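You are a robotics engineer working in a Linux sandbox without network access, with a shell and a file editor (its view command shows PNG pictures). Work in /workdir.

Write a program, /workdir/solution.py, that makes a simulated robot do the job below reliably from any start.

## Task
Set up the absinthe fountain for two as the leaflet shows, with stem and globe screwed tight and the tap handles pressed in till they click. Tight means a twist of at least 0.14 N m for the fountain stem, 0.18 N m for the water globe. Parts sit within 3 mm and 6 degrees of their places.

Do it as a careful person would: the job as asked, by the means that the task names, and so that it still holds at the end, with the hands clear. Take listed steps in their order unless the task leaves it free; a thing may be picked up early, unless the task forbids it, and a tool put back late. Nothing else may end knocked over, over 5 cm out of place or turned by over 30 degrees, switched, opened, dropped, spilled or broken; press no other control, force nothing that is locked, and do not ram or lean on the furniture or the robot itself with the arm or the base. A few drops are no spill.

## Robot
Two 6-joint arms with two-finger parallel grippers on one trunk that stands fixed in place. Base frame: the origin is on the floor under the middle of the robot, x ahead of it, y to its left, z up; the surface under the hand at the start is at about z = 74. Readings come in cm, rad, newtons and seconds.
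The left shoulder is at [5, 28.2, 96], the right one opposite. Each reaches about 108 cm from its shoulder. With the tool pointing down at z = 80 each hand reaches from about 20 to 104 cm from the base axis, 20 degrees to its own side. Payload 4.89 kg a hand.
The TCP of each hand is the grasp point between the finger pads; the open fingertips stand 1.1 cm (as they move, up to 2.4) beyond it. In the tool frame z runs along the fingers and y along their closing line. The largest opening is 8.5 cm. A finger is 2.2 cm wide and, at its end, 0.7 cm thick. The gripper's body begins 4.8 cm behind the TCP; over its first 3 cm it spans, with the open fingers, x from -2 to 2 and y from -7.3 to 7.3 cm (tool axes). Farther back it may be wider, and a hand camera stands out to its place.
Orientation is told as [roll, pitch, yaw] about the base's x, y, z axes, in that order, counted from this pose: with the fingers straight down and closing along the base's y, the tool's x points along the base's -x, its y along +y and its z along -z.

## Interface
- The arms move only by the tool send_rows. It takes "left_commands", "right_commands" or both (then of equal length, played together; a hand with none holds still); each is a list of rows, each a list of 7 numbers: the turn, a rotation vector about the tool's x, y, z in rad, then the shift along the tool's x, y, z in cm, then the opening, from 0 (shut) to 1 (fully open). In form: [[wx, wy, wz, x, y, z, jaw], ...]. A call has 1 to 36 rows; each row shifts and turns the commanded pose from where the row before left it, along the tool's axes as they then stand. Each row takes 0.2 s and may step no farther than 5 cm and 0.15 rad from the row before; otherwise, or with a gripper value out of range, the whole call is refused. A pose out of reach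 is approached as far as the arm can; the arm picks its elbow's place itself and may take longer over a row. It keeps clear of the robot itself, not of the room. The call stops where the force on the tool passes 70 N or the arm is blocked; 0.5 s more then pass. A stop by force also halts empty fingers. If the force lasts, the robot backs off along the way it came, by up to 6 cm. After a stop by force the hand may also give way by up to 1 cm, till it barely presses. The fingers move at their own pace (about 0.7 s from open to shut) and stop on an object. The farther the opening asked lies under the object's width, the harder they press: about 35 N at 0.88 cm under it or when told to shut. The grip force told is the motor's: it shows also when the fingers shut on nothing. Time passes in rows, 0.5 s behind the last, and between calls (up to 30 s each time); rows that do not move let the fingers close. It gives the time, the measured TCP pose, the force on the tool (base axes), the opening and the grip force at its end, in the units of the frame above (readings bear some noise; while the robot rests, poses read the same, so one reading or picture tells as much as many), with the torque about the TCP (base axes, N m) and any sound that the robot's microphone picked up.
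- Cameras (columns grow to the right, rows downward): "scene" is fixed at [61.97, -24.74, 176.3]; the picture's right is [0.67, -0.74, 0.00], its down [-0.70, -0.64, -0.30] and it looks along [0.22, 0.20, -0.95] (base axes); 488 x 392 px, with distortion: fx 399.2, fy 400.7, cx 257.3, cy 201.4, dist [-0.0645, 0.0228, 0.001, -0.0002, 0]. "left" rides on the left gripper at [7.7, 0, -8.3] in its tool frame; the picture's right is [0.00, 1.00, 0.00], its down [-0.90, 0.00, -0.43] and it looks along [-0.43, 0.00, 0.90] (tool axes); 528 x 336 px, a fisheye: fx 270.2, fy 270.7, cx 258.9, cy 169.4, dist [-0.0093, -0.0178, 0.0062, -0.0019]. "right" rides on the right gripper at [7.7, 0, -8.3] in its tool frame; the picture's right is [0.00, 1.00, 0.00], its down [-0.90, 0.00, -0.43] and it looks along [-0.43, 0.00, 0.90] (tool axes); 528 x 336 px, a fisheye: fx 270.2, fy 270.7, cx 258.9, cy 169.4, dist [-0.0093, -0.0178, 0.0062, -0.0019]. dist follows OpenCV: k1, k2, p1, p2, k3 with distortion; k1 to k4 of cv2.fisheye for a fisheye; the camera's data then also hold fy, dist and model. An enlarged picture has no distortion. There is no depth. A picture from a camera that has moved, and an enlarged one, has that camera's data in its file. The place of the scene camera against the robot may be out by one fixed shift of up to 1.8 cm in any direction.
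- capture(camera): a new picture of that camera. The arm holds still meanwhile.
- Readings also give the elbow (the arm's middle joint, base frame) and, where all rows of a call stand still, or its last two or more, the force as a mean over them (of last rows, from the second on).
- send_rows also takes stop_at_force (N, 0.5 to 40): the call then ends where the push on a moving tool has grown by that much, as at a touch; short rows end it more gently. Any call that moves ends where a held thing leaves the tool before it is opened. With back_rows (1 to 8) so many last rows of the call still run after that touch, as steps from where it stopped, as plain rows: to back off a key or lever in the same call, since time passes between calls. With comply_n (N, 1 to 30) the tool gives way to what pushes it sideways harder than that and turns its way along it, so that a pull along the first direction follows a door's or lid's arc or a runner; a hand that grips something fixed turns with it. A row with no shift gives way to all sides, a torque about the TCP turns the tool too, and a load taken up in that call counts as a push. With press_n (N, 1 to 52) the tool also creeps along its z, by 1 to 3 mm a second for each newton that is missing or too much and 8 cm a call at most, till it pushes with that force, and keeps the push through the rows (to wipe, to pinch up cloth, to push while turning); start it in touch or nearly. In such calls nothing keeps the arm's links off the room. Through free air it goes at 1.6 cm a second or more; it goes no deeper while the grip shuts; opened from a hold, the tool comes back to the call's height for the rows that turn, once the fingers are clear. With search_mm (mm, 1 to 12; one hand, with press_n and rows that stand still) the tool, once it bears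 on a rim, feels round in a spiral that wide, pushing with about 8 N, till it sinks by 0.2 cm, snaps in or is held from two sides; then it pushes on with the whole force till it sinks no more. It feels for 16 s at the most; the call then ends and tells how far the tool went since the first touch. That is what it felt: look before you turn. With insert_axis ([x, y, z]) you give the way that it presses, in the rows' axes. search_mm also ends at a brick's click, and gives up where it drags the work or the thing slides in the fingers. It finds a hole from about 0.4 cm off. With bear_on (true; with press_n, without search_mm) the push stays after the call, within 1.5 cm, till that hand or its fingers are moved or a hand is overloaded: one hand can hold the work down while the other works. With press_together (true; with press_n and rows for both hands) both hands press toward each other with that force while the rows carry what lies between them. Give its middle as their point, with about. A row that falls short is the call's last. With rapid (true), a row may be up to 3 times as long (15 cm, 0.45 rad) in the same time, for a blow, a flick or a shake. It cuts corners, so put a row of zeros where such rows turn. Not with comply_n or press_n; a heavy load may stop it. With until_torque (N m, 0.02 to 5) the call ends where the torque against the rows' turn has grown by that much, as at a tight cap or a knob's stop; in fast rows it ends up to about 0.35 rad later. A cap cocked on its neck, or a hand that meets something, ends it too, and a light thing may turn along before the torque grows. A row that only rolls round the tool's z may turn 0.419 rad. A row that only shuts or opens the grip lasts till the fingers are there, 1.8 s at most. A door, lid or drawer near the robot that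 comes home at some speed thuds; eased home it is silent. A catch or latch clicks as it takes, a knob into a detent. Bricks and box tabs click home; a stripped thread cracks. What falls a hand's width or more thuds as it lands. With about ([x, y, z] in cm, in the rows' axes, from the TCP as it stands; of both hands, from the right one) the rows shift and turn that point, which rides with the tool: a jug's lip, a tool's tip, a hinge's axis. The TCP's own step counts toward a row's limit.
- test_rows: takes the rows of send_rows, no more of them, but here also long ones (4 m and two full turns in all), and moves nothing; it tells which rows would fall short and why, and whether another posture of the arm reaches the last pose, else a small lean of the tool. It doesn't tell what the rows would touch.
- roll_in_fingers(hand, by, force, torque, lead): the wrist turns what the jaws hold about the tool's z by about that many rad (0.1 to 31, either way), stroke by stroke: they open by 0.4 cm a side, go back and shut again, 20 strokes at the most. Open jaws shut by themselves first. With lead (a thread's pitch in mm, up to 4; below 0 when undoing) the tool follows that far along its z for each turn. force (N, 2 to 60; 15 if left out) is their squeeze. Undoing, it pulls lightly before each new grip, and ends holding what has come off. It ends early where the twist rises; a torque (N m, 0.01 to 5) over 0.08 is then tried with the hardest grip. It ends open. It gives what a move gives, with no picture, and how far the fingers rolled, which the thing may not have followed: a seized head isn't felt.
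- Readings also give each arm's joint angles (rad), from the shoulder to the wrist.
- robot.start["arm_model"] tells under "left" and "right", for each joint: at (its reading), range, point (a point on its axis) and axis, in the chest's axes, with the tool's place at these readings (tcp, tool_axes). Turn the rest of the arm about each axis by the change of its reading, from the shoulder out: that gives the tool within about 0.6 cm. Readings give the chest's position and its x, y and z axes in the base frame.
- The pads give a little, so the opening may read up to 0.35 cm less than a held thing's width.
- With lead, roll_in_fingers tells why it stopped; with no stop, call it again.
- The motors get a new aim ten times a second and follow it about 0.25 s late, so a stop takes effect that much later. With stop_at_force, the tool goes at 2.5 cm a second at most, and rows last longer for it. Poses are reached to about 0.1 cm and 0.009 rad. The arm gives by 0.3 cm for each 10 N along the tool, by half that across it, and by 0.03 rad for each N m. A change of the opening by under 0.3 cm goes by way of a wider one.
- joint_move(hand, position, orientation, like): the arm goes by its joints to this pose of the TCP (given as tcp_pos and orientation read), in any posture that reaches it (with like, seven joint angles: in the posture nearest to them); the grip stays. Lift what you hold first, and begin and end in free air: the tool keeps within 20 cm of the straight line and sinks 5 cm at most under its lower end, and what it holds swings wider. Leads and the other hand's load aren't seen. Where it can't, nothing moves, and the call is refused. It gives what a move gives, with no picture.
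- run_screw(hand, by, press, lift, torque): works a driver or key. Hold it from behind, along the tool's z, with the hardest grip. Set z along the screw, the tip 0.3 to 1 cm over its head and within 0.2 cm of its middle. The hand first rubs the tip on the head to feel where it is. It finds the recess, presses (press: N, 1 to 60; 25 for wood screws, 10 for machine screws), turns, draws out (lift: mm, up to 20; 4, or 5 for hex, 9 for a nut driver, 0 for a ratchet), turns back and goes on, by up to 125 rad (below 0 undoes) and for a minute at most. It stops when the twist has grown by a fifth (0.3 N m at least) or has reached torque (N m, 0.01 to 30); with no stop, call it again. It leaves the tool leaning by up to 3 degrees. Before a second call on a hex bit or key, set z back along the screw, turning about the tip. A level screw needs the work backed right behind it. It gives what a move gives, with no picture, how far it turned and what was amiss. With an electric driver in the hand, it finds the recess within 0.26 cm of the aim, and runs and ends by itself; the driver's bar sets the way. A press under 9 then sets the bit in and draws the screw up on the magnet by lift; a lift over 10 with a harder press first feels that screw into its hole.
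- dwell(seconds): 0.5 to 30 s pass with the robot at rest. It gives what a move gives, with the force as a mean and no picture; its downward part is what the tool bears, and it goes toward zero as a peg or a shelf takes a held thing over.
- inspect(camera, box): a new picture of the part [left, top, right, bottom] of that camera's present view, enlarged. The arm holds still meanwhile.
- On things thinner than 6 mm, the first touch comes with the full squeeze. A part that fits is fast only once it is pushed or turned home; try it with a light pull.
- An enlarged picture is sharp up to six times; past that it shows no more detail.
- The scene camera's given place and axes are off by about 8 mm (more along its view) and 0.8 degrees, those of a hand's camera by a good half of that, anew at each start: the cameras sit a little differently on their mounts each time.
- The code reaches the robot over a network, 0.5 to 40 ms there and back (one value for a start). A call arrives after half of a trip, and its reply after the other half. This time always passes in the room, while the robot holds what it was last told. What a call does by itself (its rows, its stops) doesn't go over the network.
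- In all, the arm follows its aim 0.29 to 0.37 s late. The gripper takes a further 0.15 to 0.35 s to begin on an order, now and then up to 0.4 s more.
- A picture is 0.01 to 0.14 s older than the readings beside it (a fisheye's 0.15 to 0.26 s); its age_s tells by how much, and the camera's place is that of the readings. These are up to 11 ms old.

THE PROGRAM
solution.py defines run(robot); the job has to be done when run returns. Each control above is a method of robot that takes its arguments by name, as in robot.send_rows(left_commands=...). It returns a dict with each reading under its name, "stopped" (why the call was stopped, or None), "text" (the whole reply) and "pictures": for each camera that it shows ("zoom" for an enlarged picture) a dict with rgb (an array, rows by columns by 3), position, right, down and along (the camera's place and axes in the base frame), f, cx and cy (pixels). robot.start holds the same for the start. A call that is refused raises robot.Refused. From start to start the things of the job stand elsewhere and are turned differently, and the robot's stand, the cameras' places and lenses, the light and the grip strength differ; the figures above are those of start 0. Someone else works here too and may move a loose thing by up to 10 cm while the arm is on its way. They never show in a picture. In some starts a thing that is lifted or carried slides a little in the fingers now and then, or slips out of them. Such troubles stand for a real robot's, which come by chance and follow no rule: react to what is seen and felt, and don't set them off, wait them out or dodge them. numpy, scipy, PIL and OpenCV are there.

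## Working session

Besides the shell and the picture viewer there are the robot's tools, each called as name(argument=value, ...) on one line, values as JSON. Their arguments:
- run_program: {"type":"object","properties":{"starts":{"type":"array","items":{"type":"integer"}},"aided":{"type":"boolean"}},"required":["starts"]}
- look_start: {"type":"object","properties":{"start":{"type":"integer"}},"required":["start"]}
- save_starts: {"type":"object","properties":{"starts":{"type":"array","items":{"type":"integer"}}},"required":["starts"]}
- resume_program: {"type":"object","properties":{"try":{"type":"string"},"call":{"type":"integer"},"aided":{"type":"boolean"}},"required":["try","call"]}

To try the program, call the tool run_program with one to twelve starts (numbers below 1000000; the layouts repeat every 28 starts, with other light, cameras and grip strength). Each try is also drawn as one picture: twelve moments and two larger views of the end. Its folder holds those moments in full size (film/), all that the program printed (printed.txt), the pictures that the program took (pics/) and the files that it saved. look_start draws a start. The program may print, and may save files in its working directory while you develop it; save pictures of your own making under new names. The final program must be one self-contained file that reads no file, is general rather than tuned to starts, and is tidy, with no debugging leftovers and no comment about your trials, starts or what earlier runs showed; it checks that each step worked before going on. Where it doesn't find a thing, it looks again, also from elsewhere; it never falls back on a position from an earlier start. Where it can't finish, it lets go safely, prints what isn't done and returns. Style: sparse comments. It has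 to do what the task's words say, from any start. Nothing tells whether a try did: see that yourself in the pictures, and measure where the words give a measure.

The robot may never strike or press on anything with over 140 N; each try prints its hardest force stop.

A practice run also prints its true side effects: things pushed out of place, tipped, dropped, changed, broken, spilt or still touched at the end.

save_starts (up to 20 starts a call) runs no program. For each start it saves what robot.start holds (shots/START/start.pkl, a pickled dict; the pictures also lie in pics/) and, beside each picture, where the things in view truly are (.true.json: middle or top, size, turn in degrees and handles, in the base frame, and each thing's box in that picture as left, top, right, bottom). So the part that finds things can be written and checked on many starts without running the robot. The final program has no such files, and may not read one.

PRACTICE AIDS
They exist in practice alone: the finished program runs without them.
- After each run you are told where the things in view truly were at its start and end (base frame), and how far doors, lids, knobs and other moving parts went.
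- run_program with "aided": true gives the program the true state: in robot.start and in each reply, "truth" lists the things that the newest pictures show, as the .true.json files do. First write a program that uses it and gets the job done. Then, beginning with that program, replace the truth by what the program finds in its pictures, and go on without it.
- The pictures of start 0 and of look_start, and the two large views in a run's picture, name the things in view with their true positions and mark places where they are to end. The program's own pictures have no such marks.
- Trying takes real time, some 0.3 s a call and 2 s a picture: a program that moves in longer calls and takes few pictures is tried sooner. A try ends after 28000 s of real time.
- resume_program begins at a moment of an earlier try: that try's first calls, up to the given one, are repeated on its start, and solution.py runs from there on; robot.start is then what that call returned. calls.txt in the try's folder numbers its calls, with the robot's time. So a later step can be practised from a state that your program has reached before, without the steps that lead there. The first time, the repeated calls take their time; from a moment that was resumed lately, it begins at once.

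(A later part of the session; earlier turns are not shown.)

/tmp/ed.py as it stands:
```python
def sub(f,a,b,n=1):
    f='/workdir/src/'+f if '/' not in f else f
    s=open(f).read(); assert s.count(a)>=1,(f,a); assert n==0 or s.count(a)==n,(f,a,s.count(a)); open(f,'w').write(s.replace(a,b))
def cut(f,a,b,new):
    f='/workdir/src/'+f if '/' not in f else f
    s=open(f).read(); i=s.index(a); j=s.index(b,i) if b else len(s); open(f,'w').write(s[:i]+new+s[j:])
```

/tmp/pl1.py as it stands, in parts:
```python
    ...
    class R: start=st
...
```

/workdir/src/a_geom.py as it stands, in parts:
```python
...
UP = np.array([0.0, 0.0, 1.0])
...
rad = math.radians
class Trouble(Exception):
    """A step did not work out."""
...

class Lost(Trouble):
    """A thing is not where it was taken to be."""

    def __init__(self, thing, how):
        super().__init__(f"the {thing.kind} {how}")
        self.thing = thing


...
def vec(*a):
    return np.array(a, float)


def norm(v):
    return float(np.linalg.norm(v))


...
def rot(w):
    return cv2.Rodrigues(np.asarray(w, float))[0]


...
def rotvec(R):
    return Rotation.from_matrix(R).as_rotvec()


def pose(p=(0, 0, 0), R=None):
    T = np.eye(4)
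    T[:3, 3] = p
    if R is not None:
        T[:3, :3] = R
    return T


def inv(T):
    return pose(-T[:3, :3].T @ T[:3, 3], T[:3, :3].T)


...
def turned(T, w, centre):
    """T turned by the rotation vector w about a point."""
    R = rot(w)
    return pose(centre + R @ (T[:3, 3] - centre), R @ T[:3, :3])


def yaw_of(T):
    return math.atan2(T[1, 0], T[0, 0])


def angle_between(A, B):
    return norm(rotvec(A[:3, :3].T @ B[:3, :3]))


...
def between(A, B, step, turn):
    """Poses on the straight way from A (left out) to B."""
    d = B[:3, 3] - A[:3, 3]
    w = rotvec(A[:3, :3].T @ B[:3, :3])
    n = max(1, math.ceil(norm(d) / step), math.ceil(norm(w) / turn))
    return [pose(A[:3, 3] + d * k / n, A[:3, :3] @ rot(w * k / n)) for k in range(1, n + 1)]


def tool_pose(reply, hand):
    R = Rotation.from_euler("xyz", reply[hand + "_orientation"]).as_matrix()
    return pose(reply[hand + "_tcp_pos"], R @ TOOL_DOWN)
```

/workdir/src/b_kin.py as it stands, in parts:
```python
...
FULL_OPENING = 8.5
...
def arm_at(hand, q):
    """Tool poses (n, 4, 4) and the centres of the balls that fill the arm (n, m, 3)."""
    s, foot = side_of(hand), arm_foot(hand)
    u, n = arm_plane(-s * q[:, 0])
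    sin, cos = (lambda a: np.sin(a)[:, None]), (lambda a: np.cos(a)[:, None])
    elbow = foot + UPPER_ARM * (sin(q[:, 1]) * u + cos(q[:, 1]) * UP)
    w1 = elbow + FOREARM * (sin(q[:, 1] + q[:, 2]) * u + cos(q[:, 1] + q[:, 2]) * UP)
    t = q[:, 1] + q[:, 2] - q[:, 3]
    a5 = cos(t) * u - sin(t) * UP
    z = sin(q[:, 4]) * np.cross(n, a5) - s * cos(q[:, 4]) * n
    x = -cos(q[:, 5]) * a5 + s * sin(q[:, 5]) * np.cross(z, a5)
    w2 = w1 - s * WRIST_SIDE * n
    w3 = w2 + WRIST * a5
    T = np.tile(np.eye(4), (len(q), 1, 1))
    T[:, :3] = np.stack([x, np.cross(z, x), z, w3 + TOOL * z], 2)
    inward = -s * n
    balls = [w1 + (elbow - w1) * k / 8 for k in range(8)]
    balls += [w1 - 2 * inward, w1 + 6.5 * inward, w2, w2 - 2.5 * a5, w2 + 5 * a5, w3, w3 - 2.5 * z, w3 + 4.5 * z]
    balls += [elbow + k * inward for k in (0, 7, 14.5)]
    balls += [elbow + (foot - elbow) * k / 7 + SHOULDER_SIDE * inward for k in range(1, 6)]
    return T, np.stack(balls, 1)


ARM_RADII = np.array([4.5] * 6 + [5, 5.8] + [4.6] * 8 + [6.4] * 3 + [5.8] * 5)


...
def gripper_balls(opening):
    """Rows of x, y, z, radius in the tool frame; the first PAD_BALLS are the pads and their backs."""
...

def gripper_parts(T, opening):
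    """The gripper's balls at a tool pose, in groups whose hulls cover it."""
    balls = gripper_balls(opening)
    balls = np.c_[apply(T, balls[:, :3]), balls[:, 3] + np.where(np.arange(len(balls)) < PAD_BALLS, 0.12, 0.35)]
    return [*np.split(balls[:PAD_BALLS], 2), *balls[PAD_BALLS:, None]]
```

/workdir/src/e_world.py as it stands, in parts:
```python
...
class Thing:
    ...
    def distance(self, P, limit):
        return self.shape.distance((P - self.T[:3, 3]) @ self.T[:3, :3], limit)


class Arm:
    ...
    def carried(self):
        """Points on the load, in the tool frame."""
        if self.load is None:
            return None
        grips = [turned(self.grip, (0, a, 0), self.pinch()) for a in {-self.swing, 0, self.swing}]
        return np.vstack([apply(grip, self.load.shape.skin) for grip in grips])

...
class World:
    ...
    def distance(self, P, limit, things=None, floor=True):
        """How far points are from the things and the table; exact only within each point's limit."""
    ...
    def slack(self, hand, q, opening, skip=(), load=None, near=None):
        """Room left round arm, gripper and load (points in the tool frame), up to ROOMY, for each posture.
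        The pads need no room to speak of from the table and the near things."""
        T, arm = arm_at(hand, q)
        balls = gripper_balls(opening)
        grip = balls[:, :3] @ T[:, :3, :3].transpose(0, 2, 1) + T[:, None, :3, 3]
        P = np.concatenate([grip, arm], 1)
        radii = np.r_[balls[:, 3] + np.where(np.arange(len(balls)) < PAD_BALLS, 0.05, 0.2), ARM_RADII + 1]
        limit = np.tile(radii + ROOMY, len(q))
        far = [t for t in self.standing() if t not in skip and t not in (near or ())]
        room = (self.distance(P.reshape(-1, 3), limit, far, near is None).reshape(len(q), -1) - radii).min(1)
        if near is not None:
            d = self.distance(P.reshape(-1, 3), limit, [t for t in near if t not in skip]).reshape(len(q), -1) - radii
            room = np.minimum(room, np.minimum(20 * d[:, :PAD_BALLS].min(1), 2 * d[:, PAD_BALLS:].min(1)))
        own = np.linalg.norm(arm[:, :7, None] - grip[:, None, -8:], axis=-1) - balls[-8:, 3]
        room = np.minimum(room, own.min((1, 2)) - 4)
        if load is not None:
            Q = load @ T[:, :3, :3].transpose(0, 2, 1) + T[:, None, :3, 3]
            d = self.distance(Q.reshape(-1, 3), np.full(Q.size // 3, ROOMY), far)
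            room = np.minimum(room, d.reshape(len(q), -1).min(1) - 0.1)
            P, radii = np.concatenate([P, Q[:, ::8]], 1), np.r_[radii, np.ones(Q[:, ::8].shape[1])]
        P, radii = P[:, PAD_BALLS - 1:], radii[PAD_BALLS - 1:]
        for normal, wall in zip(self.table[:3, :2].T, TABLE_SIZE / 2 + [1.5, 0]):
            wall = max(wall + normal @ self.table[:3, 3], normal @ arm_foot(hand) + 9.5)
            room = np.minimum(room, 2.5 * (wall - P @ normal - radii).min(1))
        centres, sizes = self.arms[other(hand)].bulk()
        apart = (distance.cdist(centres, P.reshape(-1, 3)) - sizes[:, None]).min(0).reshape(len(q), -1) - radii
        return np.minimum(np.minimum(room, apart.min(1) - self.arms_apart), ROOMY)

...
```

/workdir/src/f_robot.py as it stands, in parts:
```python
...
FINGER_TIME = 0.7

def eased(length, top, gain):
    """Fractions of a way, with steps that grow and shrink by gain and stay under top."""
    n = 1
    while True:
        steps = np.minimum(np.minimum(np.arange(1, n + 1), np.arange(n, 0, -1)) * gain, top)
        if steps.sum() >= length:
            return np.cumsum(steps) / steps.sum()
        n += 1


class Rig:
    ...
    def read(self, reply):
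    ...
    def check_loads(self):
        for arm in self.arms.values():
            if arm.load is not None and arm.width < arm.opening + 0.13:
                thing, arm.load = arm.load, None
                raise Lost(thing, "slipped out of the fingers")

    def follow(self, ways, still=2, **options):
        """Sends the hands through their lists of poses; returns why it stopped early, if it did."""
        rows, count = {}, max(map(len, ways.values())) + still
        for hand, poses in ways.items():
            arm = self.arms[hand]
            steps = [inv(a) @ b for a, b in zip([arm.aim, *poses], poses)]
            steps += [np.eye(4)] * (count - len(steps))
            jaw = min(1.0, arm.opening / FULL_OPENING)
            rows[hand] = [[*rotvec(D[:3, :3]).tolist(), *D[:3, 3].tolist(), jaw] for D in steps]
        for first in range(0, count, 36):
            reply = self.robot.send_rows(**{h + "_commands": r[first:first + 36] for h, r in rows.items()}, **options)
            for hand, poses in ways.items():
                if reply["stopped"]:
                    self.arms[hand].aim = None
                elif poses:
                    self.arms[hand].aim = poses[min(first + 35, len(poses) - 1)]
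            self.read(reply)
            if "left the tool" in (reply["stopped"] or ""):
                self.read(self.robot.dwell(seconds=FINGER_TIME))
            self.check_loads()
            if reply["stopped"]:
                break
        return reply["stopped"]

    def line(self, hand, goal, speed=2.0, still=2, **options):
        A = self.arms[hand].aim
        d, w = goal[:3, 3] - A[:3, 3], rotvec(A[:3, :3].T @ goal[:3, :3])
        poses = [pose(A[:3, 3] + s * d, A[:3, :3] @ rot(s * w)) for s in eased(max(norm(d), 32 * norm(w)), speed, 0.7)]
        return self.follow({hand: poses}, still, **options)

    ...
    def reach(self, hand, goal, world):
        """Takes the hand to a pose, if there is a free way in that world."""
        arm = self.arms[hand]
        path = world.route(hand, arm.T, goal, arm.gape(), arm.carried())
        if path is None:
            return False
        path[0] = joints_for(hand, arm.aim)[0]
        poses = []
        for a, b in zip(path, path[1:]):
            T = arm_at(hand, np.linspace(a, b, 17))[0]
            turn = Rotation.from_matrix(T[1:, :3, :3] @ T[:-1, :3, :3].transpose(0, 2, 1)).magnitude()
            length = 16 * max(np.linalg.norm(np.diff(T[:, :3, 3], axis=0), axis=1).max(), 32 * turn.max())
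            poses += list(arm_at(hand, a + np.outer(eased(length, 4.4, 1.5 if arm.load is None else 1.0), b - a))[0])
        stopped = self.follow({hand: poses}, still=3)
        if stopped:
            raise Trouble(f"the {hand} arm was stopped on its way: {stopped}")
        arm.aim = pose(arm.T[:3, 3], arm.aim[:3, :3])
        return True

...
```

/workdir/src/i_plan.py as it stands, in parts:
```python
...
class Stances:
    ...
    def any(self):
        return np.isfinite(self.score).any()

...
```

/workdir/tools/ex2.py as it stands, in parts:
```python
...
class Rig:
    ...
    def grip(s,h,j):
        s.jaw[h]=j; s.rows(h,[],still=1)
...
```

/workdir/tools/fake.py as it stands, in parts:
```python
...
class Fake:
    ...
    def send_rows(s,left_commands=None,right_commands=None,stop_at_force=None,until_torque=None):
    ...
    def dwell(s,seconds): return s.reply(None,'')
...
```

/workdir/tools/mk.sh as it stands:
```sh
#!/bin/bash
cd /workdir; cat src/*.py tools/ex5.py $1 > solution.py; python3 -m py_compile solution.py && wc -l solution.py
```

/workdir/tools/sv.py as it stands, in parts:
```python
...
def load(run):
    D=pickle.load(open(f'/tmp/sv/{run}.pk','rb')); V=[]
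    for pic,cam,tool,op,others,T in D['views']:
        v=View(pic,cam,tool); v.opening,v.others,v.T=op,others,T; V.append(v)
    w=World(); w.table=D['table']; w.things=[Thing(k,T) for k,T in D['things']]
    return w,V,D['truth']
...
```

```bash
cd /workdir; export OMP_NUM_THREADS=1; sed -n 1,68p src/e_world.py; cat tools/fake.py; ls shots; cat > tools/ex10.py <<'E'
def run(robot):
    def show(r):
        print(round(math.degrees(yaw_of(tool_pose(r,'right')@inv(T0))),1),r['time'],r['right_tcp_pos'],r['right_ft_force'],r['stopped'],[(k,v) for k,v in r.items() if 'reach' in k])
    T0=tool_pose(robot.start,'right'); print([l for l in robot.start['text'].split('\n') if 'reach' in l or 'command' in l]); show(robot.start)
    W=[T0]+[turned(T0,s*rad(20)*UP,vec(82.8,-1.8,0)) for s in eased(rad(20),0.085,0.04)]
    rows=[[*rotvec(D[:3,:3]).tolist(),*D[:3,3].tolist(),4.8/8.5] for D in (inv(a)@b for a,b in zip(W,W[1:]+W[-1:]))]
    show(robot.send_rows(right_commands=rows+rows[-1:]))
E
bash tools/mk.sh tools/ex10.py
```

```text
# ---------------------------------------------------------------- the room, and ways through it

TABLE_SIZE = vec(70, 106)
ROOMY = 2.5
# The room that a grip needs, and the least that will do where no grip has that.
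MARGINS = (0.4, 0.05)
# Ways up and back from the ends of a route.
RETREATS = (4, 0), (9, 0), (16, 0), (28, 0), (0, 6), (0, 13), (4, 7), (10, 12), (20, 14), (32, 20), (4, 24)


class Thing:
    def __init__(self, kind, T):
        self.kind, self.shape, self.T = kind, SHAPES[kind], T
        self.placed = False

    def middle(self):
        return apply(self.T, self.shape.middle)

    def lies(self):
        return tilt_of(self.T) > 0.3

    def skin(self):
        return apply(self.T, self.shape.skin)

    def distance(self, P, limit):
        return self.shape.distance((P - self.T[:3, 3]) @ self.T[:3, :3], limit)


class Arm:
    """aim: the commanded pose; load: the held thing; grip: its pose in the tool frame; plan: how it was taken;
    swing: how far it may have pivoted between the pads."""

    def __init__(self, hand):
        self.hand, self.mount = hand, MOUNT
        self.T = self.aim = self.force = self.torque = self.load = self.grip = self.plan = None
        self.opening = self.width = FULL_OPENING
        self.swing, self.filled = 0.0, (None, None, None)

    def gape(self):
        return self.opening if self.load is None else self.width

    def carried(self):
        """Points on the load, in the tool frame."""
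        if self.load is None:
            return None
        grips = [turned(self.grip, (0, a, 0), self.pinch()) for a in {-self.swing, 0, self.swing}]
        return np.vstack([apply(grip, self.load.shape.skin) for grip in grips])

    def pinch(self):
        return apply(self.grip, self.plan.hold.point)

    def joints(self):
        return joints_for(self.hand, self.T)[0]

    def bulk(self):
        """Centres and radii of balls round the whole arm."""
        if self.filled[0] is not self.T:
            balls = vec((0, 0, -12, 7), (6, 0, -10, 4), (0, 4, -5, 4), (0, -4, -5, 4), (0, 3, 0, 3), (0, -3, 0, 3))
            arm = arm_at(self.hand, self.joints()[None])[1][0]
            self.filled = self.T, np.vstack([arm, apply(self.T, balls[:, :3])]), np.r_[ARM_RADII, balls[:, 3]]
        return self.filled[1:]

    def parts(self):
        return [*np.column_stack(self.bulk())[:len(ARM_RADII), None], *gripper_parts(self.T, self.width)]


"""Offline check of the job's logic: kinematic robot, oracle vision. usage: fake.py [-v] [-d] starts..."""
exec(open('/workdir/tools/pl1.py').read().split("if __name__")[0])
import traceback,os
WORLDS=pickle.load(open('/workdir/tools/worlds.pk','rb'))
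def truth_world(n):
    seed,n=divmod(n,100)
    w=World(); w.table=WORLDS[n][0]; w.things=[Thing(k,T) for k,T in WORLDS[n][1]]
    for h,a in w.arms.items(): a.T=a.aim=home(h)
    if seed:
        rng=np.random.default_rng(seed*100+n); c=w.table[:3,3]
        M=pose(c+rng.uniform(-2.5,2.5,3)*[1,1.6,0],rot_z(rng.uniform(-.05,.05)))@pose(-c); w.table=M@w.table
        for t in w.things: t.T=M@t.T
        for t in w.things:
            if t.kind in('leaflet','board','stem','globe','drying block','spoon rest','spoon'): continue
            for _ in range(30):
                T=pose(t.T[:3,3]+rng.uniform(-3,3,3)*[1,1,0],rot_z(rng.uniform(-.22,.22) if t.kind=='base' else rng.uniform(-3,3))@t.T[:3,:3]); P=apply(T,t.shape.skin)
                if w.from_rim(P).min()>2 and w.distance(P,np.full(len(P),4.),[u for u in w.things if u is not t],False).min()>3: t.T=T; break
        b=w.one('base').T; print('  base',b[:2,3].round(),round(math.degrees(yaw_of(b))))
    return w
VERB='-v' in sys.argv; DIST='-d' in sys.argv
class Fake:
    class Refused(Exception): pass
    def __init__(s,n):
        s.w=truth_world(n); s.start=pickle.load(open(f'/workdir/shots/{n%100}/start.pkl','rb')); s.rng=np.random.default_rng(n); s.t=0; s.calls=0; s.pics=0
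        s.places=leaflet_places(s.w.one('base')); s.hold={h:None for h in HANDS}; s.cmd={h:home(h) for h in HANDS}; s.F={h:0 for h in HANDS}; s.tq={h:0 for h in HANDS}
        for t in s.w.things: t.turn=0; t.clicked=False; t.rest=t.T.copy()
        s.start={**s.start,**s.reply(None,'')}; s.hits=set(); s.drag=0; s.slips=set()
    def reply(s,stopped,text):
        r=dict(stopped=stopped,text=text,time=s.t)
        for h,a in s.w.arms.items():
            r[h+'_tcp_pos']=a.T[:3,3].tolist(); r[h+'_orientation']=Rotation.from_matrix(a.T[:3,:3]@TOOL_DOWN.T).as_euler('xyz').tolist()
            r[h+'_ft_force']=[0,0,s.F[h]]; r[h+'_ft_torque']=[0,0,s.tq[h]]; r[h+'_gripper_width']=a.width
        return r
    def seat(s,t):
        for p in s.places:
            if p.kind==t.kind and norm((t.middle()-apply(p.drawn(),t.shape.middle))[:2])<0.35:
                z=p.drawn()[2,3]
                if t.kind in TWIST: z+=max(0,0.5-LEAD*t.turn)
                if t.kind=='handle' and not t.clicked: z+=0.3
                return z-t.T[2,3],p
        if norm((t.middle()-apply(t.rest,t.shape.middle))[:2])<0.4: return t.rest[2,3]-t.T[2,3],None
        return TABLE_Z-t.skin()[:,2].min(),None
    def grab(s,h,jaw):
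        a=s.w.arms[h]
        if s.hold[h] is not None:
            if jaw>a.width: t=s.hold[h]; dz,p=s.seat(t); t.T=shifted(t.T,dz*UP+((p.drawn()-t.T)[:3,3]*[1,1,0] if p and t.kind in TWIST else 0)); s.hold[h]=a.load=None; a.width=jaw; s.F[h]=s.tq[h]=0; s.cmd[h]=a.T
            return
        if jaw<a.width-0.01:
            tip=fingertip(max(jaw,0.1)); G=np.mgrid[-1.1:1.1:9j,-a.width/2:a.width/2:0.04,tip-3.75:tip:31j].reshape(3,-1).T
            for t in s.w.things:
                if norm(t.middle()-a.T[:3,3])<t.shape.radius+4:
                    y=G[t.distance(apply(a.T,G),0.1)<0.02,1]
                    if len(y) and np.ptp(y)>jaw:
                        s.hold[h]=a.load=t; a.width=np.ptp(y); a.grip=shifted(inv(a.T)@t.T,vec(0,-(y.min()+y.max())/2,0)); return
        a.width=jaw
    def send_rows(s,left_commands=None,right_commands=None,stop_at_force=None,until_torque=None):
        s.calls+=1; stopped=None; text=''; C={h:c for h,c in (('left',left_commands),('right',right_commands)) if c}
        n=len(next(iter(C.values()))); assert 1<=n<=36 and all(len(c)==n for c in C.values()); assert stop_at_force is None or .5<=stop_at_force<=40
        for k in range(n):
            s.t+=0.2
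            for h,c in C.items():
                r=vec(*c[k]); a=s.w.arms[h]; assert np.isfinite(r).all() and 0<=r[6]<=1
                if norm(r[:3])>0.15 or norm(r[3:6])>5: print('  REFUSED',norm(r[:3]),norm(r[3:6])); raise s.Refused('row too long')
                before=s.cmd[h]; T=s.cmd[h]=before@pose(r[3:6],rot(r[:3])); t=s.hold[h]; q=joints_for(h,T)
                if joint_room(q)[0]<0: print('  OUT OF REACH',h,T[:3,3],q); s.cmd[h]=before; stopped='blocked'; break
                a.T=T
                if t is not None:
                    t.T=T@a.grip; deep,p=s.seat(t); s.F[h]=0
                    if p and t.kind in TWIST and deep>-0.3:
                        d=yaw_of(before@inv(T))
                        if t.kind=='globe' and '-b' in sys.argv and ((d>0 and s.tq[h]>0.2 and s.drag<0.1) or (d<0 and s.drag>0)):
                            s.drag+=d
                            for u in s.w.things:
                                if u.kind in('bar','handle'): u.T=turned(u.T,-d*UP,p.drawn()[:3,3])
                            d=0
                        t.turn+=d; s.tq[h]=max(0,t.turn-0.5/LEAD)*0.65*(-1 if yaw_of(before@inv(T))<-1e-3 else 1); deep=s.seat(t)[0]
                        if until_torque and s.tq[h]>until_torque+0.05: stopped='torque'
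                    if deep>0:
                        a.T=shifted(T,deep*UP); t.T=a.T@a.grip; s.F[h]=deep/0.025
                        if stop_at_force and s.F[h]>stop_at_force: stopped='force'; s.F[h]=0
                        if t.kind=='handle' and p and s.F[h]>3 and not t.clicked: t.clicked=True; text='heard: snap'
                    if DIST and t not in s.slips and not p and -deep>2 and s.rng.random()<0.02:
                        s.slips.add(t); s.hold[h]=a.load=None; a.width=r[6]*8.5; stopped='left the tool'
                        rests=RESTS[t.kind][2]+RESTS[t.kind][1][-1:]; tx,ty,z=rests[s.rng.integers(len(rests))]; z=74
                        s.drop(t,pose(R=rot_z(s.rng.uniform(0,6.3)))@resting(t.shape,(rad(tx),rad(ty),0),z),'slip')
                s.grab(h,r[6]*8.5)
                if norm(r[:6])>0:
                    B=gripper_balls(a.width); P=np.vstack([apply(a.T,B[:,:3]),arm_at(h,q)[1][0]]); rr=np.r_[B[:,3],ARM_RADII]
                    for u in s.w.things:
                        if u is not s.hold[h] and (h,u) not in s.hits and (d:=(u.distance(P,rr)-rr).min())<-0.05: s.hits.add((h,u)); print('  HIT',h,u.kind,round(d,2),'call',s.calls,TAG[0])
                    if (P[:,2]-rr).min()<73.97: print('  HIT table',TAG[0])
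            if stopped: break
        if stopped:
            for h in C: s.cmd[h]=s.w.arms[h].T
        s.t+=0.5+(0.7 if n==1 else 0)
        return s.reply(stopped,text)
    def drop(s,t,T0,why):
        for r in np.r_[np.full(30,10),np.full(100,30)]:
            c=t.middle()*[1,1,0]+s.rng.uniform(3,r)*heading(s.rng.uniform(0,6.3)); T=shifted(T0,c); P=apply(T,t.shape.skin)
            if s.w.from_rim(P).min()>2 and s.w.distance(P,np.full(len(P),3.),[u for u in s.w.things if u is not t],False).min()>2: t.T=t.rest=T; print('  *',why,t.kind,c[:2].round(),f'tilt {math.degrees(tilt_of(T)):.0f}'); return
    def dwell(s,seconds): return s.reply(None,'')
    def capture(s,camera): s.pics+=1; return dict(pictures={camera:s.start['pictures'][camera].copy()})
    def inspect(s,camera,box): s.pics+=1; return dict(pictures={'zoom':s.start['pictures'][camera].copy()})
TAG=['']
def fit(world,views,thing,freedom,widest,frame=None,fewest=0):
    c=[u for u in R.w.things if u.kind==thing.kind]; u=min(c,key=lambda u:norm(u.middle()-thing.middle()))
    if norm(u.middle()-thing.middle())>0.7 or abs(tilt_of(u.T)-tilt_of(thing.T))>0.3: return 0.1
    thing.T=aligned(u.T,thing.T,u.shape); return 0.55
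def find(world,views,kind,step,rests,count,centre=None,reach=0.,yaws=None):
    return [(0.5,Thing(kind,u.T)) for u in R.w.all(kind) if norm((u.middle()-centre)[:2])<reach and all(norm(u.middle()-t.middle())>1 for t in world.all(kind))]
def leaning(world,views,guess): return 0.0,guess
def is_gone(thing,views): return min(norm(u.middle()-thing.middle()) for u in R.w.all(thing.kind))>3
_arc=free_arc
def free_arc(*a):
    r=_arc(*a); LINE.append(f'a{math.degrees(r):.0f}'); return r
def survey(rig):
    rig.world.table=R.w.table
    for k in RESTS:
        while k not in FURNITURE and len(R.w.all(k))<(2 if k in PAIRS else 1):
            t=Thing(k,pose((70,0,74))); t.turn=0; t.clicked=False; R.w.things.append(t); R.drop(t,resting(t.shape),'added')
    rig.world.things=[Thing(t.kind,t.T) for t in R.w.things]
_take=take
def take(rig,p):
    G=inv(p.grip); k=p.thing.kind
    LINE.append(f"{k[:3]}:{p.hand[0].upper()}{math.degrees(math.acos(-G[2,2])):.0f}{'f' if G[2,0]>1e-3 else ''}"+('rough' if p.hold.rough else f'h{n}' if (n:=(HOLDS[k]+FALLEN_HOLDS.get(k,[])).index(p.hold)) else '')+('' if p.final else '>'))
    u=min(R.w.all(k),key=lambda u:norm(u.middle()-p.thing.middle()))
    if DIST and R.rng.random()<0.15 and not p.thing.placed: R.drop(u,shifted(resting(u.shape,rotvec(u.T[:3,:3])),0*UP),'moved')
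    return _take(rig,p)
def traced(name):
    f=globals()[name]
    def g(*a,**k):
        TAG[0]=name; t0=time.process_time(); r=f(*a,**k); CPU[name]+=time.process_time()-t0
        if VERB: print('   ',name,f'{R.t:.0f}s cpu {time.process_time()-t0:.1f}',r if name=='vantage' else '')
        if name=='vantage' and not r: LINE.append('(blind)')
        return r
    globals()[name]=g
for _n in ('take','put','set_down','screw','press','vantage','let_go','search','trapped_parts','plan_move','go_home'): traced(_n)
for n in [int(a) for a in sys.argv[1:] if a[0]!='-']:
    R=Fake(n); LINE=[]; CPU=collections.Counter(); t0=time.process_time(); print(f'== {n}',flush=True)
    try: run(R)
    except Exception: traceback.print_exc()
    off=[p.kind for p in R.places if min(norm(t.middle()-apply(p.drawn(),t.shape.middle)) for t in R.w.all(p.kind))>0.3]
    print(' ',' '.join(LINE)); print(f'  sim {R.t:.0f}s calls {R.calls} pics {R.pics} cpu {time.process_time()-t0:.0f}s',{k:round(v) for k,v in CPU.items() if v>5},'OFF' if off else 'OK',off or '',flush=True)
0
1
10
11
12
13
14
15
16
17
18
19
2
26
3
4
43
45
5
6
7
8
88
9
2612 solution.py
```

resume_program(try="033_start66", call=368, aided=true)

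```text
start 66: the program ran to its end; ended at 817 s after 1 calls; force stops 0; side effects: ab globe is still touched; picture: runs/035_start66/film.png
truly, at the start (base frame, cm): fountain base middle [83.0, -2.0, 76.6], turned -90.0 degrees; tap crossbar middle [61.3, 5.8, 75.1], turned 87.0 degrees; ice basket middle [67.3, -13.4, 75.9], turned 163.0 degrees; fountain lid middle [95.4, -1.2, 76.0], turned -6.0 degrees; absinthe glass middle [84.9, -29.7, 79.3], turned -134.0 degrees; slotted spoon middle [68.0, -33.4, 75.3], turned -98.0 degrees; sugar cube middle [60.1, -11.3, 74.8], turned -155.0 degrees; absinthe glass middle [95.4, -13.3, 79.3], turned -97.0 degrees; slotted spoon middle [74.8, -34.4, 75.3], turned -98.0 degrees; sugar cube middle [84.3, -39.1, 74.8], turned 112.0 degrees; fountain stem middle [78.0, 26.4, 84.3], turned 6.0 degrees; tap handle middle [70.1, 9.5, 75.9], turned 155.0 degrees; tap handle middle [72.3, -5.0, 75.9], turned 13.0 degrees; water globe middle [105.9, 30.3, 79.0], turned -141.0 degrees; drying block middle [63.8, 26.0, 75.0], turned -90.0 degrees; spoon rest middle [71.4, -34.1, 74.6], turned -98.0 degrees
truly, at the end (base frame, cm): fountain base middle [82.7, -1.8, 76.6], turned -91.0 degrees; tap crossbar middle [82.7, -1.8, 94.1], turned 89.0 degrees; ice basket middle [67.3, -13.4, 75.9], turned 163.0 degrees; fountain lid middle [95.4, -1.2, 76.0], turned -6.0 degrees; absinthe glass middle [84.9, -29.7, 79.3], turned -134.0 degrees; slotted spoon middle [68.0, -33.4, 75.3], turned -98.0 degrees; sugar cube middle [60.1, -11.3, 74.8], turned -155.0 degrees; absinthe glass middle [95.4, -13.3, 79.3], turned -97.0 degrees; slotted spoon middle [74.8, -34.4, 75.3], turned -98.0 degrees; sugar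 cube middle [84.3, -39.1, 74.8], turned 112.0 degrees; fountain stem middle [82.7, -1.8, 87.2], turned 29.0 degrees; tap handle middle [82.9, 4.6, 95.5], turned 90.0 degrees; tap handle middle [82.6, -8.2, 95.5], turned 88.0 degrees; water globe middle [82.7, -1.8, 102.3], turned 162.0 degrees; leaflet middle [112.2, -14.9, 87.3], turned -89.0 degrees; back bar lamp switch rocker middle [67.0, 58.5, 119.3], turned to 7.0 degrees (shut -7.0, open 7.0)
truly, parts that move: back bar lamp switch rocker turns from -7 (shut) to 7 (open) degrees: 7 at the start, 7 to 7 on the way, 7 at the end
["right hand out of reach, approached as far as the arm can: row 23 (row 23: the arm would meet the robot's body; short by 0.1 cm and 0.052 rad)"]
-0.0 814.7 [82.71, -1.76, 109.02] [-3.7, -1.7, -0.1] None [('right hand out of reach, approached as far as the arm can', "row 23 (row 23: the arm would meet the robot's body; short by 0.1 cm and 0.052 rad)")]
19.6 816.9 [82.67, -1.8, 109.03] [-2.5, -0.6, -0.2] None []
```

save_starts(starts=[20,21,22,23,24,25,26,27])

```text
shots/20: start.pkl, pics/000_scene.true.json, pics/000_right.true.json, pics/000_left.true.json
shots/21: start.pkl, pics/000_scene.true.json, pics/000_right.true.json, pics/000_left.true.json
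shots/22: start.pkl, pics/000_scene.true.json, pics/000_right.true.json, pics/000_left.true.json
shots/23: start.pkl, pics/000_scene.true.json, pics/000_right.true.json, pics/000_left.true.json
shots/24: start.pkl, pics/000_scene.true.json, pics/000_right.true.json, pics/000_left.true.json
shots/25: start.pkl, pics/000_scene.true.json, pics/000_right.true.json, pics/000_left.true.json
shots/26: start.pkl, pics/000_scene.true.json, pics/000_right.true.json, pics/000_left.true.json
shots/27: start.pkl, pics/000_scene.true.json, pics/000_right.true.json, pics/000_left.true.json
```

```bash
cd /workdir; export OMP_NUM_THREADS=1; cat runs/02*/dbg.txt | grep -o "stopped in row [0-9]* ([a-z]* hand): [a-z ]*" | sed 's/.*hand): //' | sort | uniq -c; sed -n 114,122p src/a_geom.py; sed -n 20,38p src/a_geom.py
python - <<'E'
exec(open('/tmp/ed.py').read())
sub('a_geom.py','''class Lost(Trouble):''','''class Short(Trouble):
    """An arm could not follow its way."""


class Lost(Trouble):''')
sub('b_kin.py','''    balls += [w1 - 2 * inward, w1 + 6.5 * inward, w2, w2 - 2.5 * a5, w2 + 5 * a5, w3, w3 - 2.5 * z, w3 + 4.5 * z]
''','''    balls += [w1 + k * inward for k in (-2, 3.2, 6.5)]
    balls += [w2, w2 - 2.5 * a5, w2 + 5 * a5, w3, w3 - 2.5 * z, w3 + 4.5 * z]
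''')
sub('b_kin.py','''[4.6] * 8 + [6.4] * 3 + [5.8] * 5)
''','''[4.6] * 9 + [6.4] * 3 + [5.8] * 5)
FOREARM_BALLS = 11
''')
sub('b_kin.py','''def gripper_parts(T, opening):''','''def own_gap(T, arm, load):
    """The gap from the forearm and its wrist joint to the load and to the gripper, were that fully open."""
    balls = gripper_balls(FULL_OPENING)
    if load is not None:
        balls = np.vstack([balls, np.pad(load[::8], ((0, 0), (0, 1)))])
    centres = (arm[:, :FOREARM_BALLS] - T[:, None, :3, 3]) @ T[:, :3, :3]
    gaps = (distance.cdist(centres.reshape(-1, 3), balls[:, :3]) - balls[:, 3]).min(1)
    return (gaps.reshape(-1, FOREARM_BALLS) - ARM_RADII[:FOREARM_BALLS]).min(1)


def gripper_parts(T, opening):''')
sub('e_world.py','''        own = np.linalg.norm(arm[:, :7, None] - grip[:, None, -8:], axis=-1) - balls[-8:, 3]
        room = np.minimum(room, own.min((1, 2)) - 4)
''','''        room = np.minimum(room, 3 * (own_gap(T, arm, self.arms[hand].carried() if load is None else load) - OWN_GAP))
''')
sub('e_world.py','''ROOMY = 2.5
''','''ROOMY, OWN_GAP = 2.5, 2.0
''')
cut('f_robot.py','    def follow(self','    def line(self','''    def send(self, ways, still, **options):
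        rows, count = {}, max(map(len, ways.values())) + still
        for hand, poses in ways.items():
            arm = self.arms[hand]
            steps = [inv(a) @ b for a, b in zip([arm.aim, *poses], poses)]
            steps += [np.eye(4)] * (count - len(steps))
            jaw = min(1.0, arm.opening / FULL_OPENING)
            rows[hand] = [[*rotvec(D[:3, :3]).tolist(), *D[:3, 3].tolist(), jaw] for D in steps]
        for first in range(0, count, 36):
            reply = self.robot.send_rows(**{h + "_commands": r[first:first + 36] for h, r in rows.items()}, **options)
            stopped, short = reply["stopped"] or "", any("out of reach" in name for name in reply)
            aims = {hand: [self.arms[hand].aim, *poses[:first + 36]][-1] for hand, poses in ways.items()}
            for hand, aim in aims.items():
                self.arms[hand].aim = None if stopped or short else aim
            self.read(reply)
            if "left the tool" in stopped:
                self.read(self.robot.dwell(seconds=FINGER_TIME))
            self.check_loads()
            if "passed its limit" in stopped:
                raise Trouble(stopped)
            if stopped:
                return stopped
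            if short and any(stride(self.arms[hand].T, aim) > 0.8 for hand, aim in aims.items()):
                raise Short("an arm could not follow its way")
        return None

    def follow(self, ways, still=2, **options):
        """Sends the hands through their lists of poses; returns why it stopped early, if it did.
        A hand that falls short may stand close to the robot itself, so it goes back the way it came."""
        trails = {hand: [self.arms[hand].aim, *poses] for hand, poses in ways.items()}
        try:
            return self.send(ways, still, **options)
        except Short:
            for hand, trail in trails.items():
                here = self.arms[hand].T
                back = trail[:max(1, np.argmin([stride(here, T) for T in trail]))][::-1]
                self.send({hand: [*between(here, back[0], 3, 0.1), *back[1:]]}, 3)
            raise

''')
sub('f_robot.py','''        poses = [pose(A[:3, 3] + s * d, A[:3, :3] @ rot(s * w)) for s in eased(max(norm(d), 32 * norm(w)), speed, 0.7)]''','''        poses = [pose(A[:3, 3] + s * d, A[:3, :3] @ rot(s * w)) for s in eased(stride(A, goal), speed, 0.7)]''')
sub('f_robot.py','''        stopped = self.follow({hand: poses}, still=3)
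        if stopped:''','''        try:
            stopped = self.follow({hand: poses}, still=3)
        except Short:
            return False
        if stopped:''')
sub('f_robot.py','''def eased(length''','''def stride(A, B):
    """The shift from one pose to another, or the shift that takes as long as the turn, if that is more."""
    return max(norm((B - A)[:3, 3]), 32 * angle_between(A, B))


def eased(length''')
sub('/workdir/tools/fake.py','''                    if (P[:,2]-rr).min()<73.97''','''                    s.gap=min(getattr(s,'gap',99),own_gap(*arm_at(h,q),None)[0])
                    if (P[:,2]-rr).min()<73.97''')
sub('/workdir/tools/fake.py',"print(f'  sim {R.t:.0f}s","print(f'  gap {R.gap:.1f} sim {R.t:.0f}s")
E
python -c "
import pickle; W=pickle.load(open('tools/worlds.pk','rb')); print(list(W) if isinstance(W,dict) else len(W))"
(timeout 560 python tools/fake.py 10 0 4 8 17 2 6 12 16 18 > /tmp/f1 2>&1 &); timeout 560 python tools/fake.py 14 11 1 3 5 7 9 13 15 19 > /tmp/f2 2>&1; sleep 20; cat /tmp/f1 /tmp/f2 | grep -v "is set up"
```

```text
    296 the force on the tool changed by as much as was asked
      2 the held thing left the tool
     44 the torque grew by the amount asked


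def between(A, B, step, turn):
    """Poses on the straight way from A (left out) to B."""
    d = B[:3, 3] - A[:3, 3]
    w = rotvec(A[:3, :3].T @ B[:3, :3])
    n = max(1, math.ceil(norm(d) / step), math.ceil(norm(w) / turn))
    return [pose(A[:3, 3] + d * k / n, A[:3, :3] @ rot(w * k / n)) for k in range(1, n + 1)]



class Trouble(Exception):
    """A step did not work out."""


class Missing(Trouble):
    """A thing is nowhere to be seen."""


class Lost(Trouble):
    """A thing is not where it was taken to be."""

    def __init__(self, thing, how):
        super().__init__(f"the {thing.kind} {how}")
        self.thing = thing


# ---------------------------------------------------------------- poses
[0, 1, 2, 3, 4, 5, 6, 7, 8, 9, 10, 11, 12, 13, 14, 15, 16, 17, 18, 19]
== 10
  ste:L38 a135 bar:L38 han:R22 han:L22 glo:L103h1> glo:R38 a135 bas:L22 lid:L46 gla:R46f gla:R46 spo:R38 spo:R38 sug:R44 sug:R56f
  gap 2.9 sim 1000s calls 323 pics 190 cpu 19s {'plan_move': 11, 'trapped_parts': 5} OK 
== 0
  ste:L38 a135 bar:L38 han:R22 han:L22 glo:L78 a90 bas:L46 lid:R22 gla:R46 gla:L46 spo:R38 spo:R38 sug:R44 sug:R56f
  gap 2.9 sim 991s calls 334 pics 183 cpu 16s {'plan_move': 7} OK 
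== 4
  sug:R12f> sug:R22f> ste:R38 a135 bar:L30 han:L38 han:L22 glo:R38 a135 bas:R22 lid:L30 gla:L62 gla:L46 spo:L46 spo:L38 sug:L56f sug:L48
  gap 3.5 sim 1026s calls 337 pics 197 cpu 16s {'plan_move': 7} OK 
== 8
  ste:R38 a135 glo:R46> bar:L30 han:L22 han:L30 glo:R30 a135 bas:L22 lid:L22 gla:R46 gla:L46 spo:L38 spo:R30 sug:L56f sug:L48
  gap 3.0 sim 971s calls 323 pics 190 cpu 17s {'plan_move': 8} OK 
== 17
  sug:R30> ste:L38 a135 bar:L38 han:L30 han:L22 glo:L103h1> glo:L38 a135 bas:L22 lid:L22 gla:L46 gla:R54 spo:R38 spo:R38 sug:R44 sug:L44
  gap 3.0 sim 1050s calls 339 pics 197 cpu 21s {'plan_move': 10} OK 
== 2
  lid:L38> ste:L38 a135 bar:L38 han:L38 han:L22 glo:L46 a135 bas:L22 lid:L30 gla:R46 gla:L54 spo:R38 spo:R38 sug:R44 sug:R56f
  gap 3.2 sim 999s calls 323 pics 190 cpu 15s {'plan_move': 6} OK 
== 6
  sug:R30f> ste:L54 a120 bar:R46 han:L38h1 han:L38h1 glo:L54 a90 bas:L46 lid:L46 gla:L46 gla:R46 spo:L38h1 spo:L38h1 sug:L48 sug:R44
  gap 3.2 sim 1044s calls 354 pics 190 cpu 19s {'plan_move': 10} OK 
== 12
  ste:L38 a135 bar:L38 han:R22 han:L22f glo:L38 a120 bas:L22 lid:L22 gla:R46f gla:R46 spo:R38 spo:R38 sug:R36 sug:R56f
  gap 3.2 sim 962s calls 317 pics 183 cpu 17s {'plan_move': 8} OK 
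== 16
  ste:L38 a135 bar:L30 han:L30 han:L46f glo:L54 a135 bas:R46 lid:L30 gla:L54 gla:R46 spo:L38h1 spo:L38h1 sug:L44 sug:R44
  gap 2.7 sim 962s calls 309 pics 183 cpu 15s {'plan_move': 6} OK 
== 18
  ste:R38 a135 bar:L38 han:L38 han:R22 glo:L54 a120 bas:R30 lid:R30 gla:L46 gla:R46 spo:R38 spo:R38 sug:R56f sug:R44
  gap 3.1 sim 976s calls 319 pics 183 cpu 17s {'plan_move': 8} OK 
== 14
  ste:R38 a135 bar:L38 han:L30 han:L30 glo:R30 a135 bas:L22 lid:L22 gla:L54 gla:L46 spo:L38 spo:L30 sug:L56f sug:L48
  gap 3.5 sim 932s calls 310 pics 183 cpu 17s {'plan_move': 8} OK 
== 11
  ste:L38 a135 bar:L38 han:L22 han:L22 glo:L46 a135 bas:L22 lid:L22 gla:L46 gla:L46 spo:L38 spo:L38 sug:L36> sug:L56f sug:R44
  gap 2.4 sim 995s calls 325 pics 190 cpu 16s {'plan_move': 8} OK 
== 1
  ste:L38 a135 bar:L38 han:L30 han:L22 glo:L46 a135 bas:L22 lid:L22 gla:L46 gla:R62 spo:L38h1 spo:L38h1 sug:R56f sug:L40
  gap 3.0 sim 957s calls 309 pics 183 cpu 15s {'plan_move': 7} OK 
== 3
  ste:L38 a135 bar:R38 han:R22 han:L22 glo:L54 a135 bas:R22 lid:R22 gla:R46 gla:R46 spo:R38 spo:R38 sug:R44 sug:L44
  gap 2.8 sim 950s calls 311 pics 183 cpu 17s {'plan_move': 8} OK 
== 5
  sug:R30> ste:L38 a135 bar:L38 han:L38h1 han:L30 glo:L38 a135 bas:L22 lid:L22 gla:L54 gla:L46 spo:R38 spo:R38 sug:L44 sug:R44
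  gap 3.4 sim 989s calls 323 pics 190 cpu 17s {'plan_move': 8} OK 
== 7
  ste:L38 a135 bar:L38 han:R22 han:L22 glo:L38 a120 bas:L22 lid:R22 gla:L54 gla:L54 spo:R38 spo:R38 sug:R40 sug:R56f
  gap 3.1 sim 973s calls 319 pics 183 cpu 15s {'plan_move': 7} OK 
== 9
  ste:L38 a120 bar:L38 han:L54f han:L30f glo:L62 a120 bas:L38 lid:L38 gla:R46 gla:R46> gla:L46 spo:R38 spo:R46 sug:L52f sug:L44
  gap 2.8 sim 1032s calls 339 pics 190 cpu 14s {'plan_move': 6} OK 
== 13
  ste:L38 a135 bar:L38f han:L30 han:R30 glo:L46 a135 bas:L22 lid:L30 gla:L46 gla:R46 spo:L38h1 spo:L38h1 sug:L44 sug:R44
  gap 3.3 sim 957s calls 309 pics 183 cpu 15s {'plan_move': 6} OK 
== 15
  sug:R30> ste:L38 a135 bar:R30f han:R22 han:L22 glo:L38 a120 bas:L22 lid:R22 gla:R46 gla:R46 spo:R38 spo:R38 sug:R44 sug:R56f
  gap 3.0 sim 1005s calls 332 pics 190 cpu 15s {'plan_move': 6} OK 
== 19
  ste:L38 a135 bar:L38 han:R22 han:L22 glo:L38 a135 bas:L22 lid:R22 gla:L54 gla:R46 spo:R38 spo:R38 sug:R44 sug:L48
  gap 3.0 sim 936s calls 308 pics 183 cpu 15s {'plan_move': 7} OK 
```

```bash
cd /workdir; ls; ls src tools; wc -l src/*.py; cat tools/mk.sh; cat tools/ex10.py
```

```text
__pycache__
pics
runs
shots
solution.py
src
start0
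tools
view
src:
a_geom.py
b_kin.py
c_cam.py
d_shapes.py
e_world.py
f_robot.py
g_vision.py
h_survey.py
i_plan.py
j_hands.py
k_job.py

tools:
dev.py
dropplan.py
ex10.py
ex2.py
ex3.py
ex4.py
ex5.py
ex6.py
ex7.py
ex8.py
ex9.py
ex_head.py
fake.py
mk.sh
mkworlds.py
mont.py
moves.py
pl1.py
pl3.py
refine.py
score.py
sheet.py
st.py
sv.py
sv2.py
svcache.py
track.py
truth.py
worlds.pk
   130 src/a_geom.py
   118 src/b_kin.py
   137 src/c_cam.py
   240 src/d_shapes.py
   213 src/e_world.py
   160 src/f_robot.py
   318 src/g_vision.py
   264 src/h_survey.py
   306 src/i_plan.py
   297 src/j_hands.py
   366 src/k_job.py
  2549 total
#!/bin/bash
cd /workdir; cat src/*.py tools/ex5.py $1 > solution.py; python3 -m py_compile solution.py && wc -l solution.py
def run(robot):
    def show(r):
        print(round(math.degrees(yaw_of(tool_pose(r,'right')@inv(T0))),1),r['time'],r['right_tcp_pos'],r['right_ft_force'],r['stopped'],[(k,v) for k,v in r.items() if 'reach' in k])
    T0=tool_pose(robot.start,'right'); print([l for l in robot.start['text'].split('\n') if 'reach' in l or 'command' in l]); show(robot.start)
    W=[T0]+[turned(T0,s*rad(20)*UP,vec(82.8,-1.8,0)) for s in eased(rad(20),0.085,0.04)]
    rows=[[*rotvec(D[:3,:3]).tolist(),*D[:3,3].tolist(),4.8/8.5] for D in (inv(a)@b for a,b in zip(W,W[1:]+W[-1:]))]
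    show(robot.send_rows(right_commands=rows+rows[-1:]))
```

```bash
cd /workdir; diff -r /tmp/src_bak_1720 src
```

```text
diff -r /tmp/src_bak_1720/a_geom.py src/a_geom.py
29a30,33
> class Short(Trouble):
>     """An arm could not follow its way."""
> 
> 
diff -r /tmp/src_bak_1720/b_kin.py src/b_kin.py
69c69,70
<     balls += [w1 - 2 * inward, w1 + 6.5 * inward, w2, w2 - 2.5 * a5, w2 + 5 * a5, w3, w3 - 2.5 * z, w3 + 4.5 * z]
---
>     balls += [w1 + k * inward for k in (-2, 3.2, 6.5)]
>     balls += [w2, w2 - 2.5 * a5, w2 + 5 * a5, w3, w3 - 2.5 * z, w3 + 4.5 * z]
75c76,77
< ARM_RADII = np.array([4.5] * 6 + [5, 5.8] + [4.6] * 8 + [6.4] * 3 + [5.8] * 5)
---
> ARM_RADII = np.array([4.5] * 6 + [5, 5.8] + [4.6] * 9 + [6.4] * 3 + [5.8] * 5)
> FOREARM_BALLS = 11
99a102,111
> 
> 
> def own_gap(T, arm, load):
>     """The gap from the forearm and its wrist joint to the load and to the gripper, were that fully open."""
>     balls = gripper_balls(FULL_OPENING)
>     if load is not None:
>         balls = np.vstack([balls, np.pad(load[::8], ((0, 0), (0, 1)))])
>     centres = (arm[:, :FOREARM_BALLS] - T[:, None, :3, 3]) @ T[:, :3, :3]
>     gaps = (distance.cdist(centres.reshape(-1, 3), balls[:, :3]) - balls[:, 3]).min(1)
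>     return (gaps.reshape(-1, FOREARM_BALLS) - ARM_RADII[:FOREARM_BALLS]).min(1)
diff -r /tmp/src_bak_1720/e_world.py src/e_world.py
6c6
< ROOMY = 2.5
---
> ROOMY, OWN_GAP = 2.5, 2.0
132,133c132
<         own = np.linalg.norm(arm[:, :7, None] - grip[:, None, -8:], axis=-1) - balls[-8:, 3]
<         room = np.minimum(room, own.min((1, 2)) - 4)
---
>         room = np.minimum(room, 3 * (own_gap(T, arm, self.arms[hand].carried() if load is None else load) - OWN_GAP))
diff -r /tmp/src_bak_1720/f_robot.py src/f_robot.py
8a9,13
> def stride(A, B):
>     """The shift from one pose to another, or the shift that takes as long as the turn, if that is more."""
>     return max(norm((B - A)[:3, 3]), 32 * angle_between(A, B))
> 
> 
48,49c53
<     def follow(self, ways, still=2, **options):
<         """Sends the hands through their lists of poses; returns why it stopped early, if it did."""
---
>     def send(self, ways, still, **options):
59,63c63,66
<             for hand, poses in ways.items():
<                 if reply["stopped"]:
<                     self.arms[hand].aim = None
<                 elif poses:
<                     self.arms[hand].aim = poses[min(first + 35, len(poses) - 1)]
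---
>             stopped, short = reply["stopped"] or "", any("out of reach" in name for name in reply)
>             aims = {hand: [self.arms[hand].aim, *poses[:first + 36]][-1] for hand, poses in ways.items()}
>             for hand, aim in aims.items():
>                 self.arms[hand].aim = None if stopped or short else aim
65c68
<             if "left the tool" in (reply["stopped"] or ""):
---
>             if "left the tool" in stopped:
68,70c71,90
<             if reply["stopped"]:
<                 break
<         return reply["stopped"]
---
>             if "passed its limit" in stopped:
>                 raise Trouble(stopped)
>             if stopped:
>                 return stopped
>             if short and any(stride(self.arms[hand].T, aim) > 0.8 for hand, aim in aims.items()):
>                 raise Short("an arm could not follow its way")
>         return None
> 
>     def follow(self, ways, still=2, **options):
>         """Sends the hands through their lists of poses; returns why it stopped early, if it did.
>         A hand that falls short may stand close to the robot itself, so it goes back the way it came."""
>         trails = {hand: [self.arms[hand].aim, *poses] for hand, poses in ways.items()}
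>         try:
>             return self.send(ways, still, **options)
>         except Short:
>             for hand, trail in trails.items():
>                 here = self.arms[hand].T
>                 back = trail[:max(1, np.argmin([stride(here, T) for T in trail]))][::-1]
>                 self.send({hand: [*between(here, back[0], 3, 0.1), *back[1:]]}, 3)
>             raise
75c95
<         poses = [pose(A[:3, 3] + s * d, A[:3, :3] @ rot(s * w)) for s in eased(max(norm(d), 32 * norm(w)), speed, 0.7)]
---
>         poses = [pose(A[:3, 3] + s * d, A[:3, :3] @ rot(s * w)) for s in eased(stride(A, goal), speed, 0.7)]
98c118,121
<         stopped = self.follow({hand: poses}, still=3)
---
>         try:
>             stopped = self.follow({hand: poses}, still=3)
>         except Short:
>             return False
```

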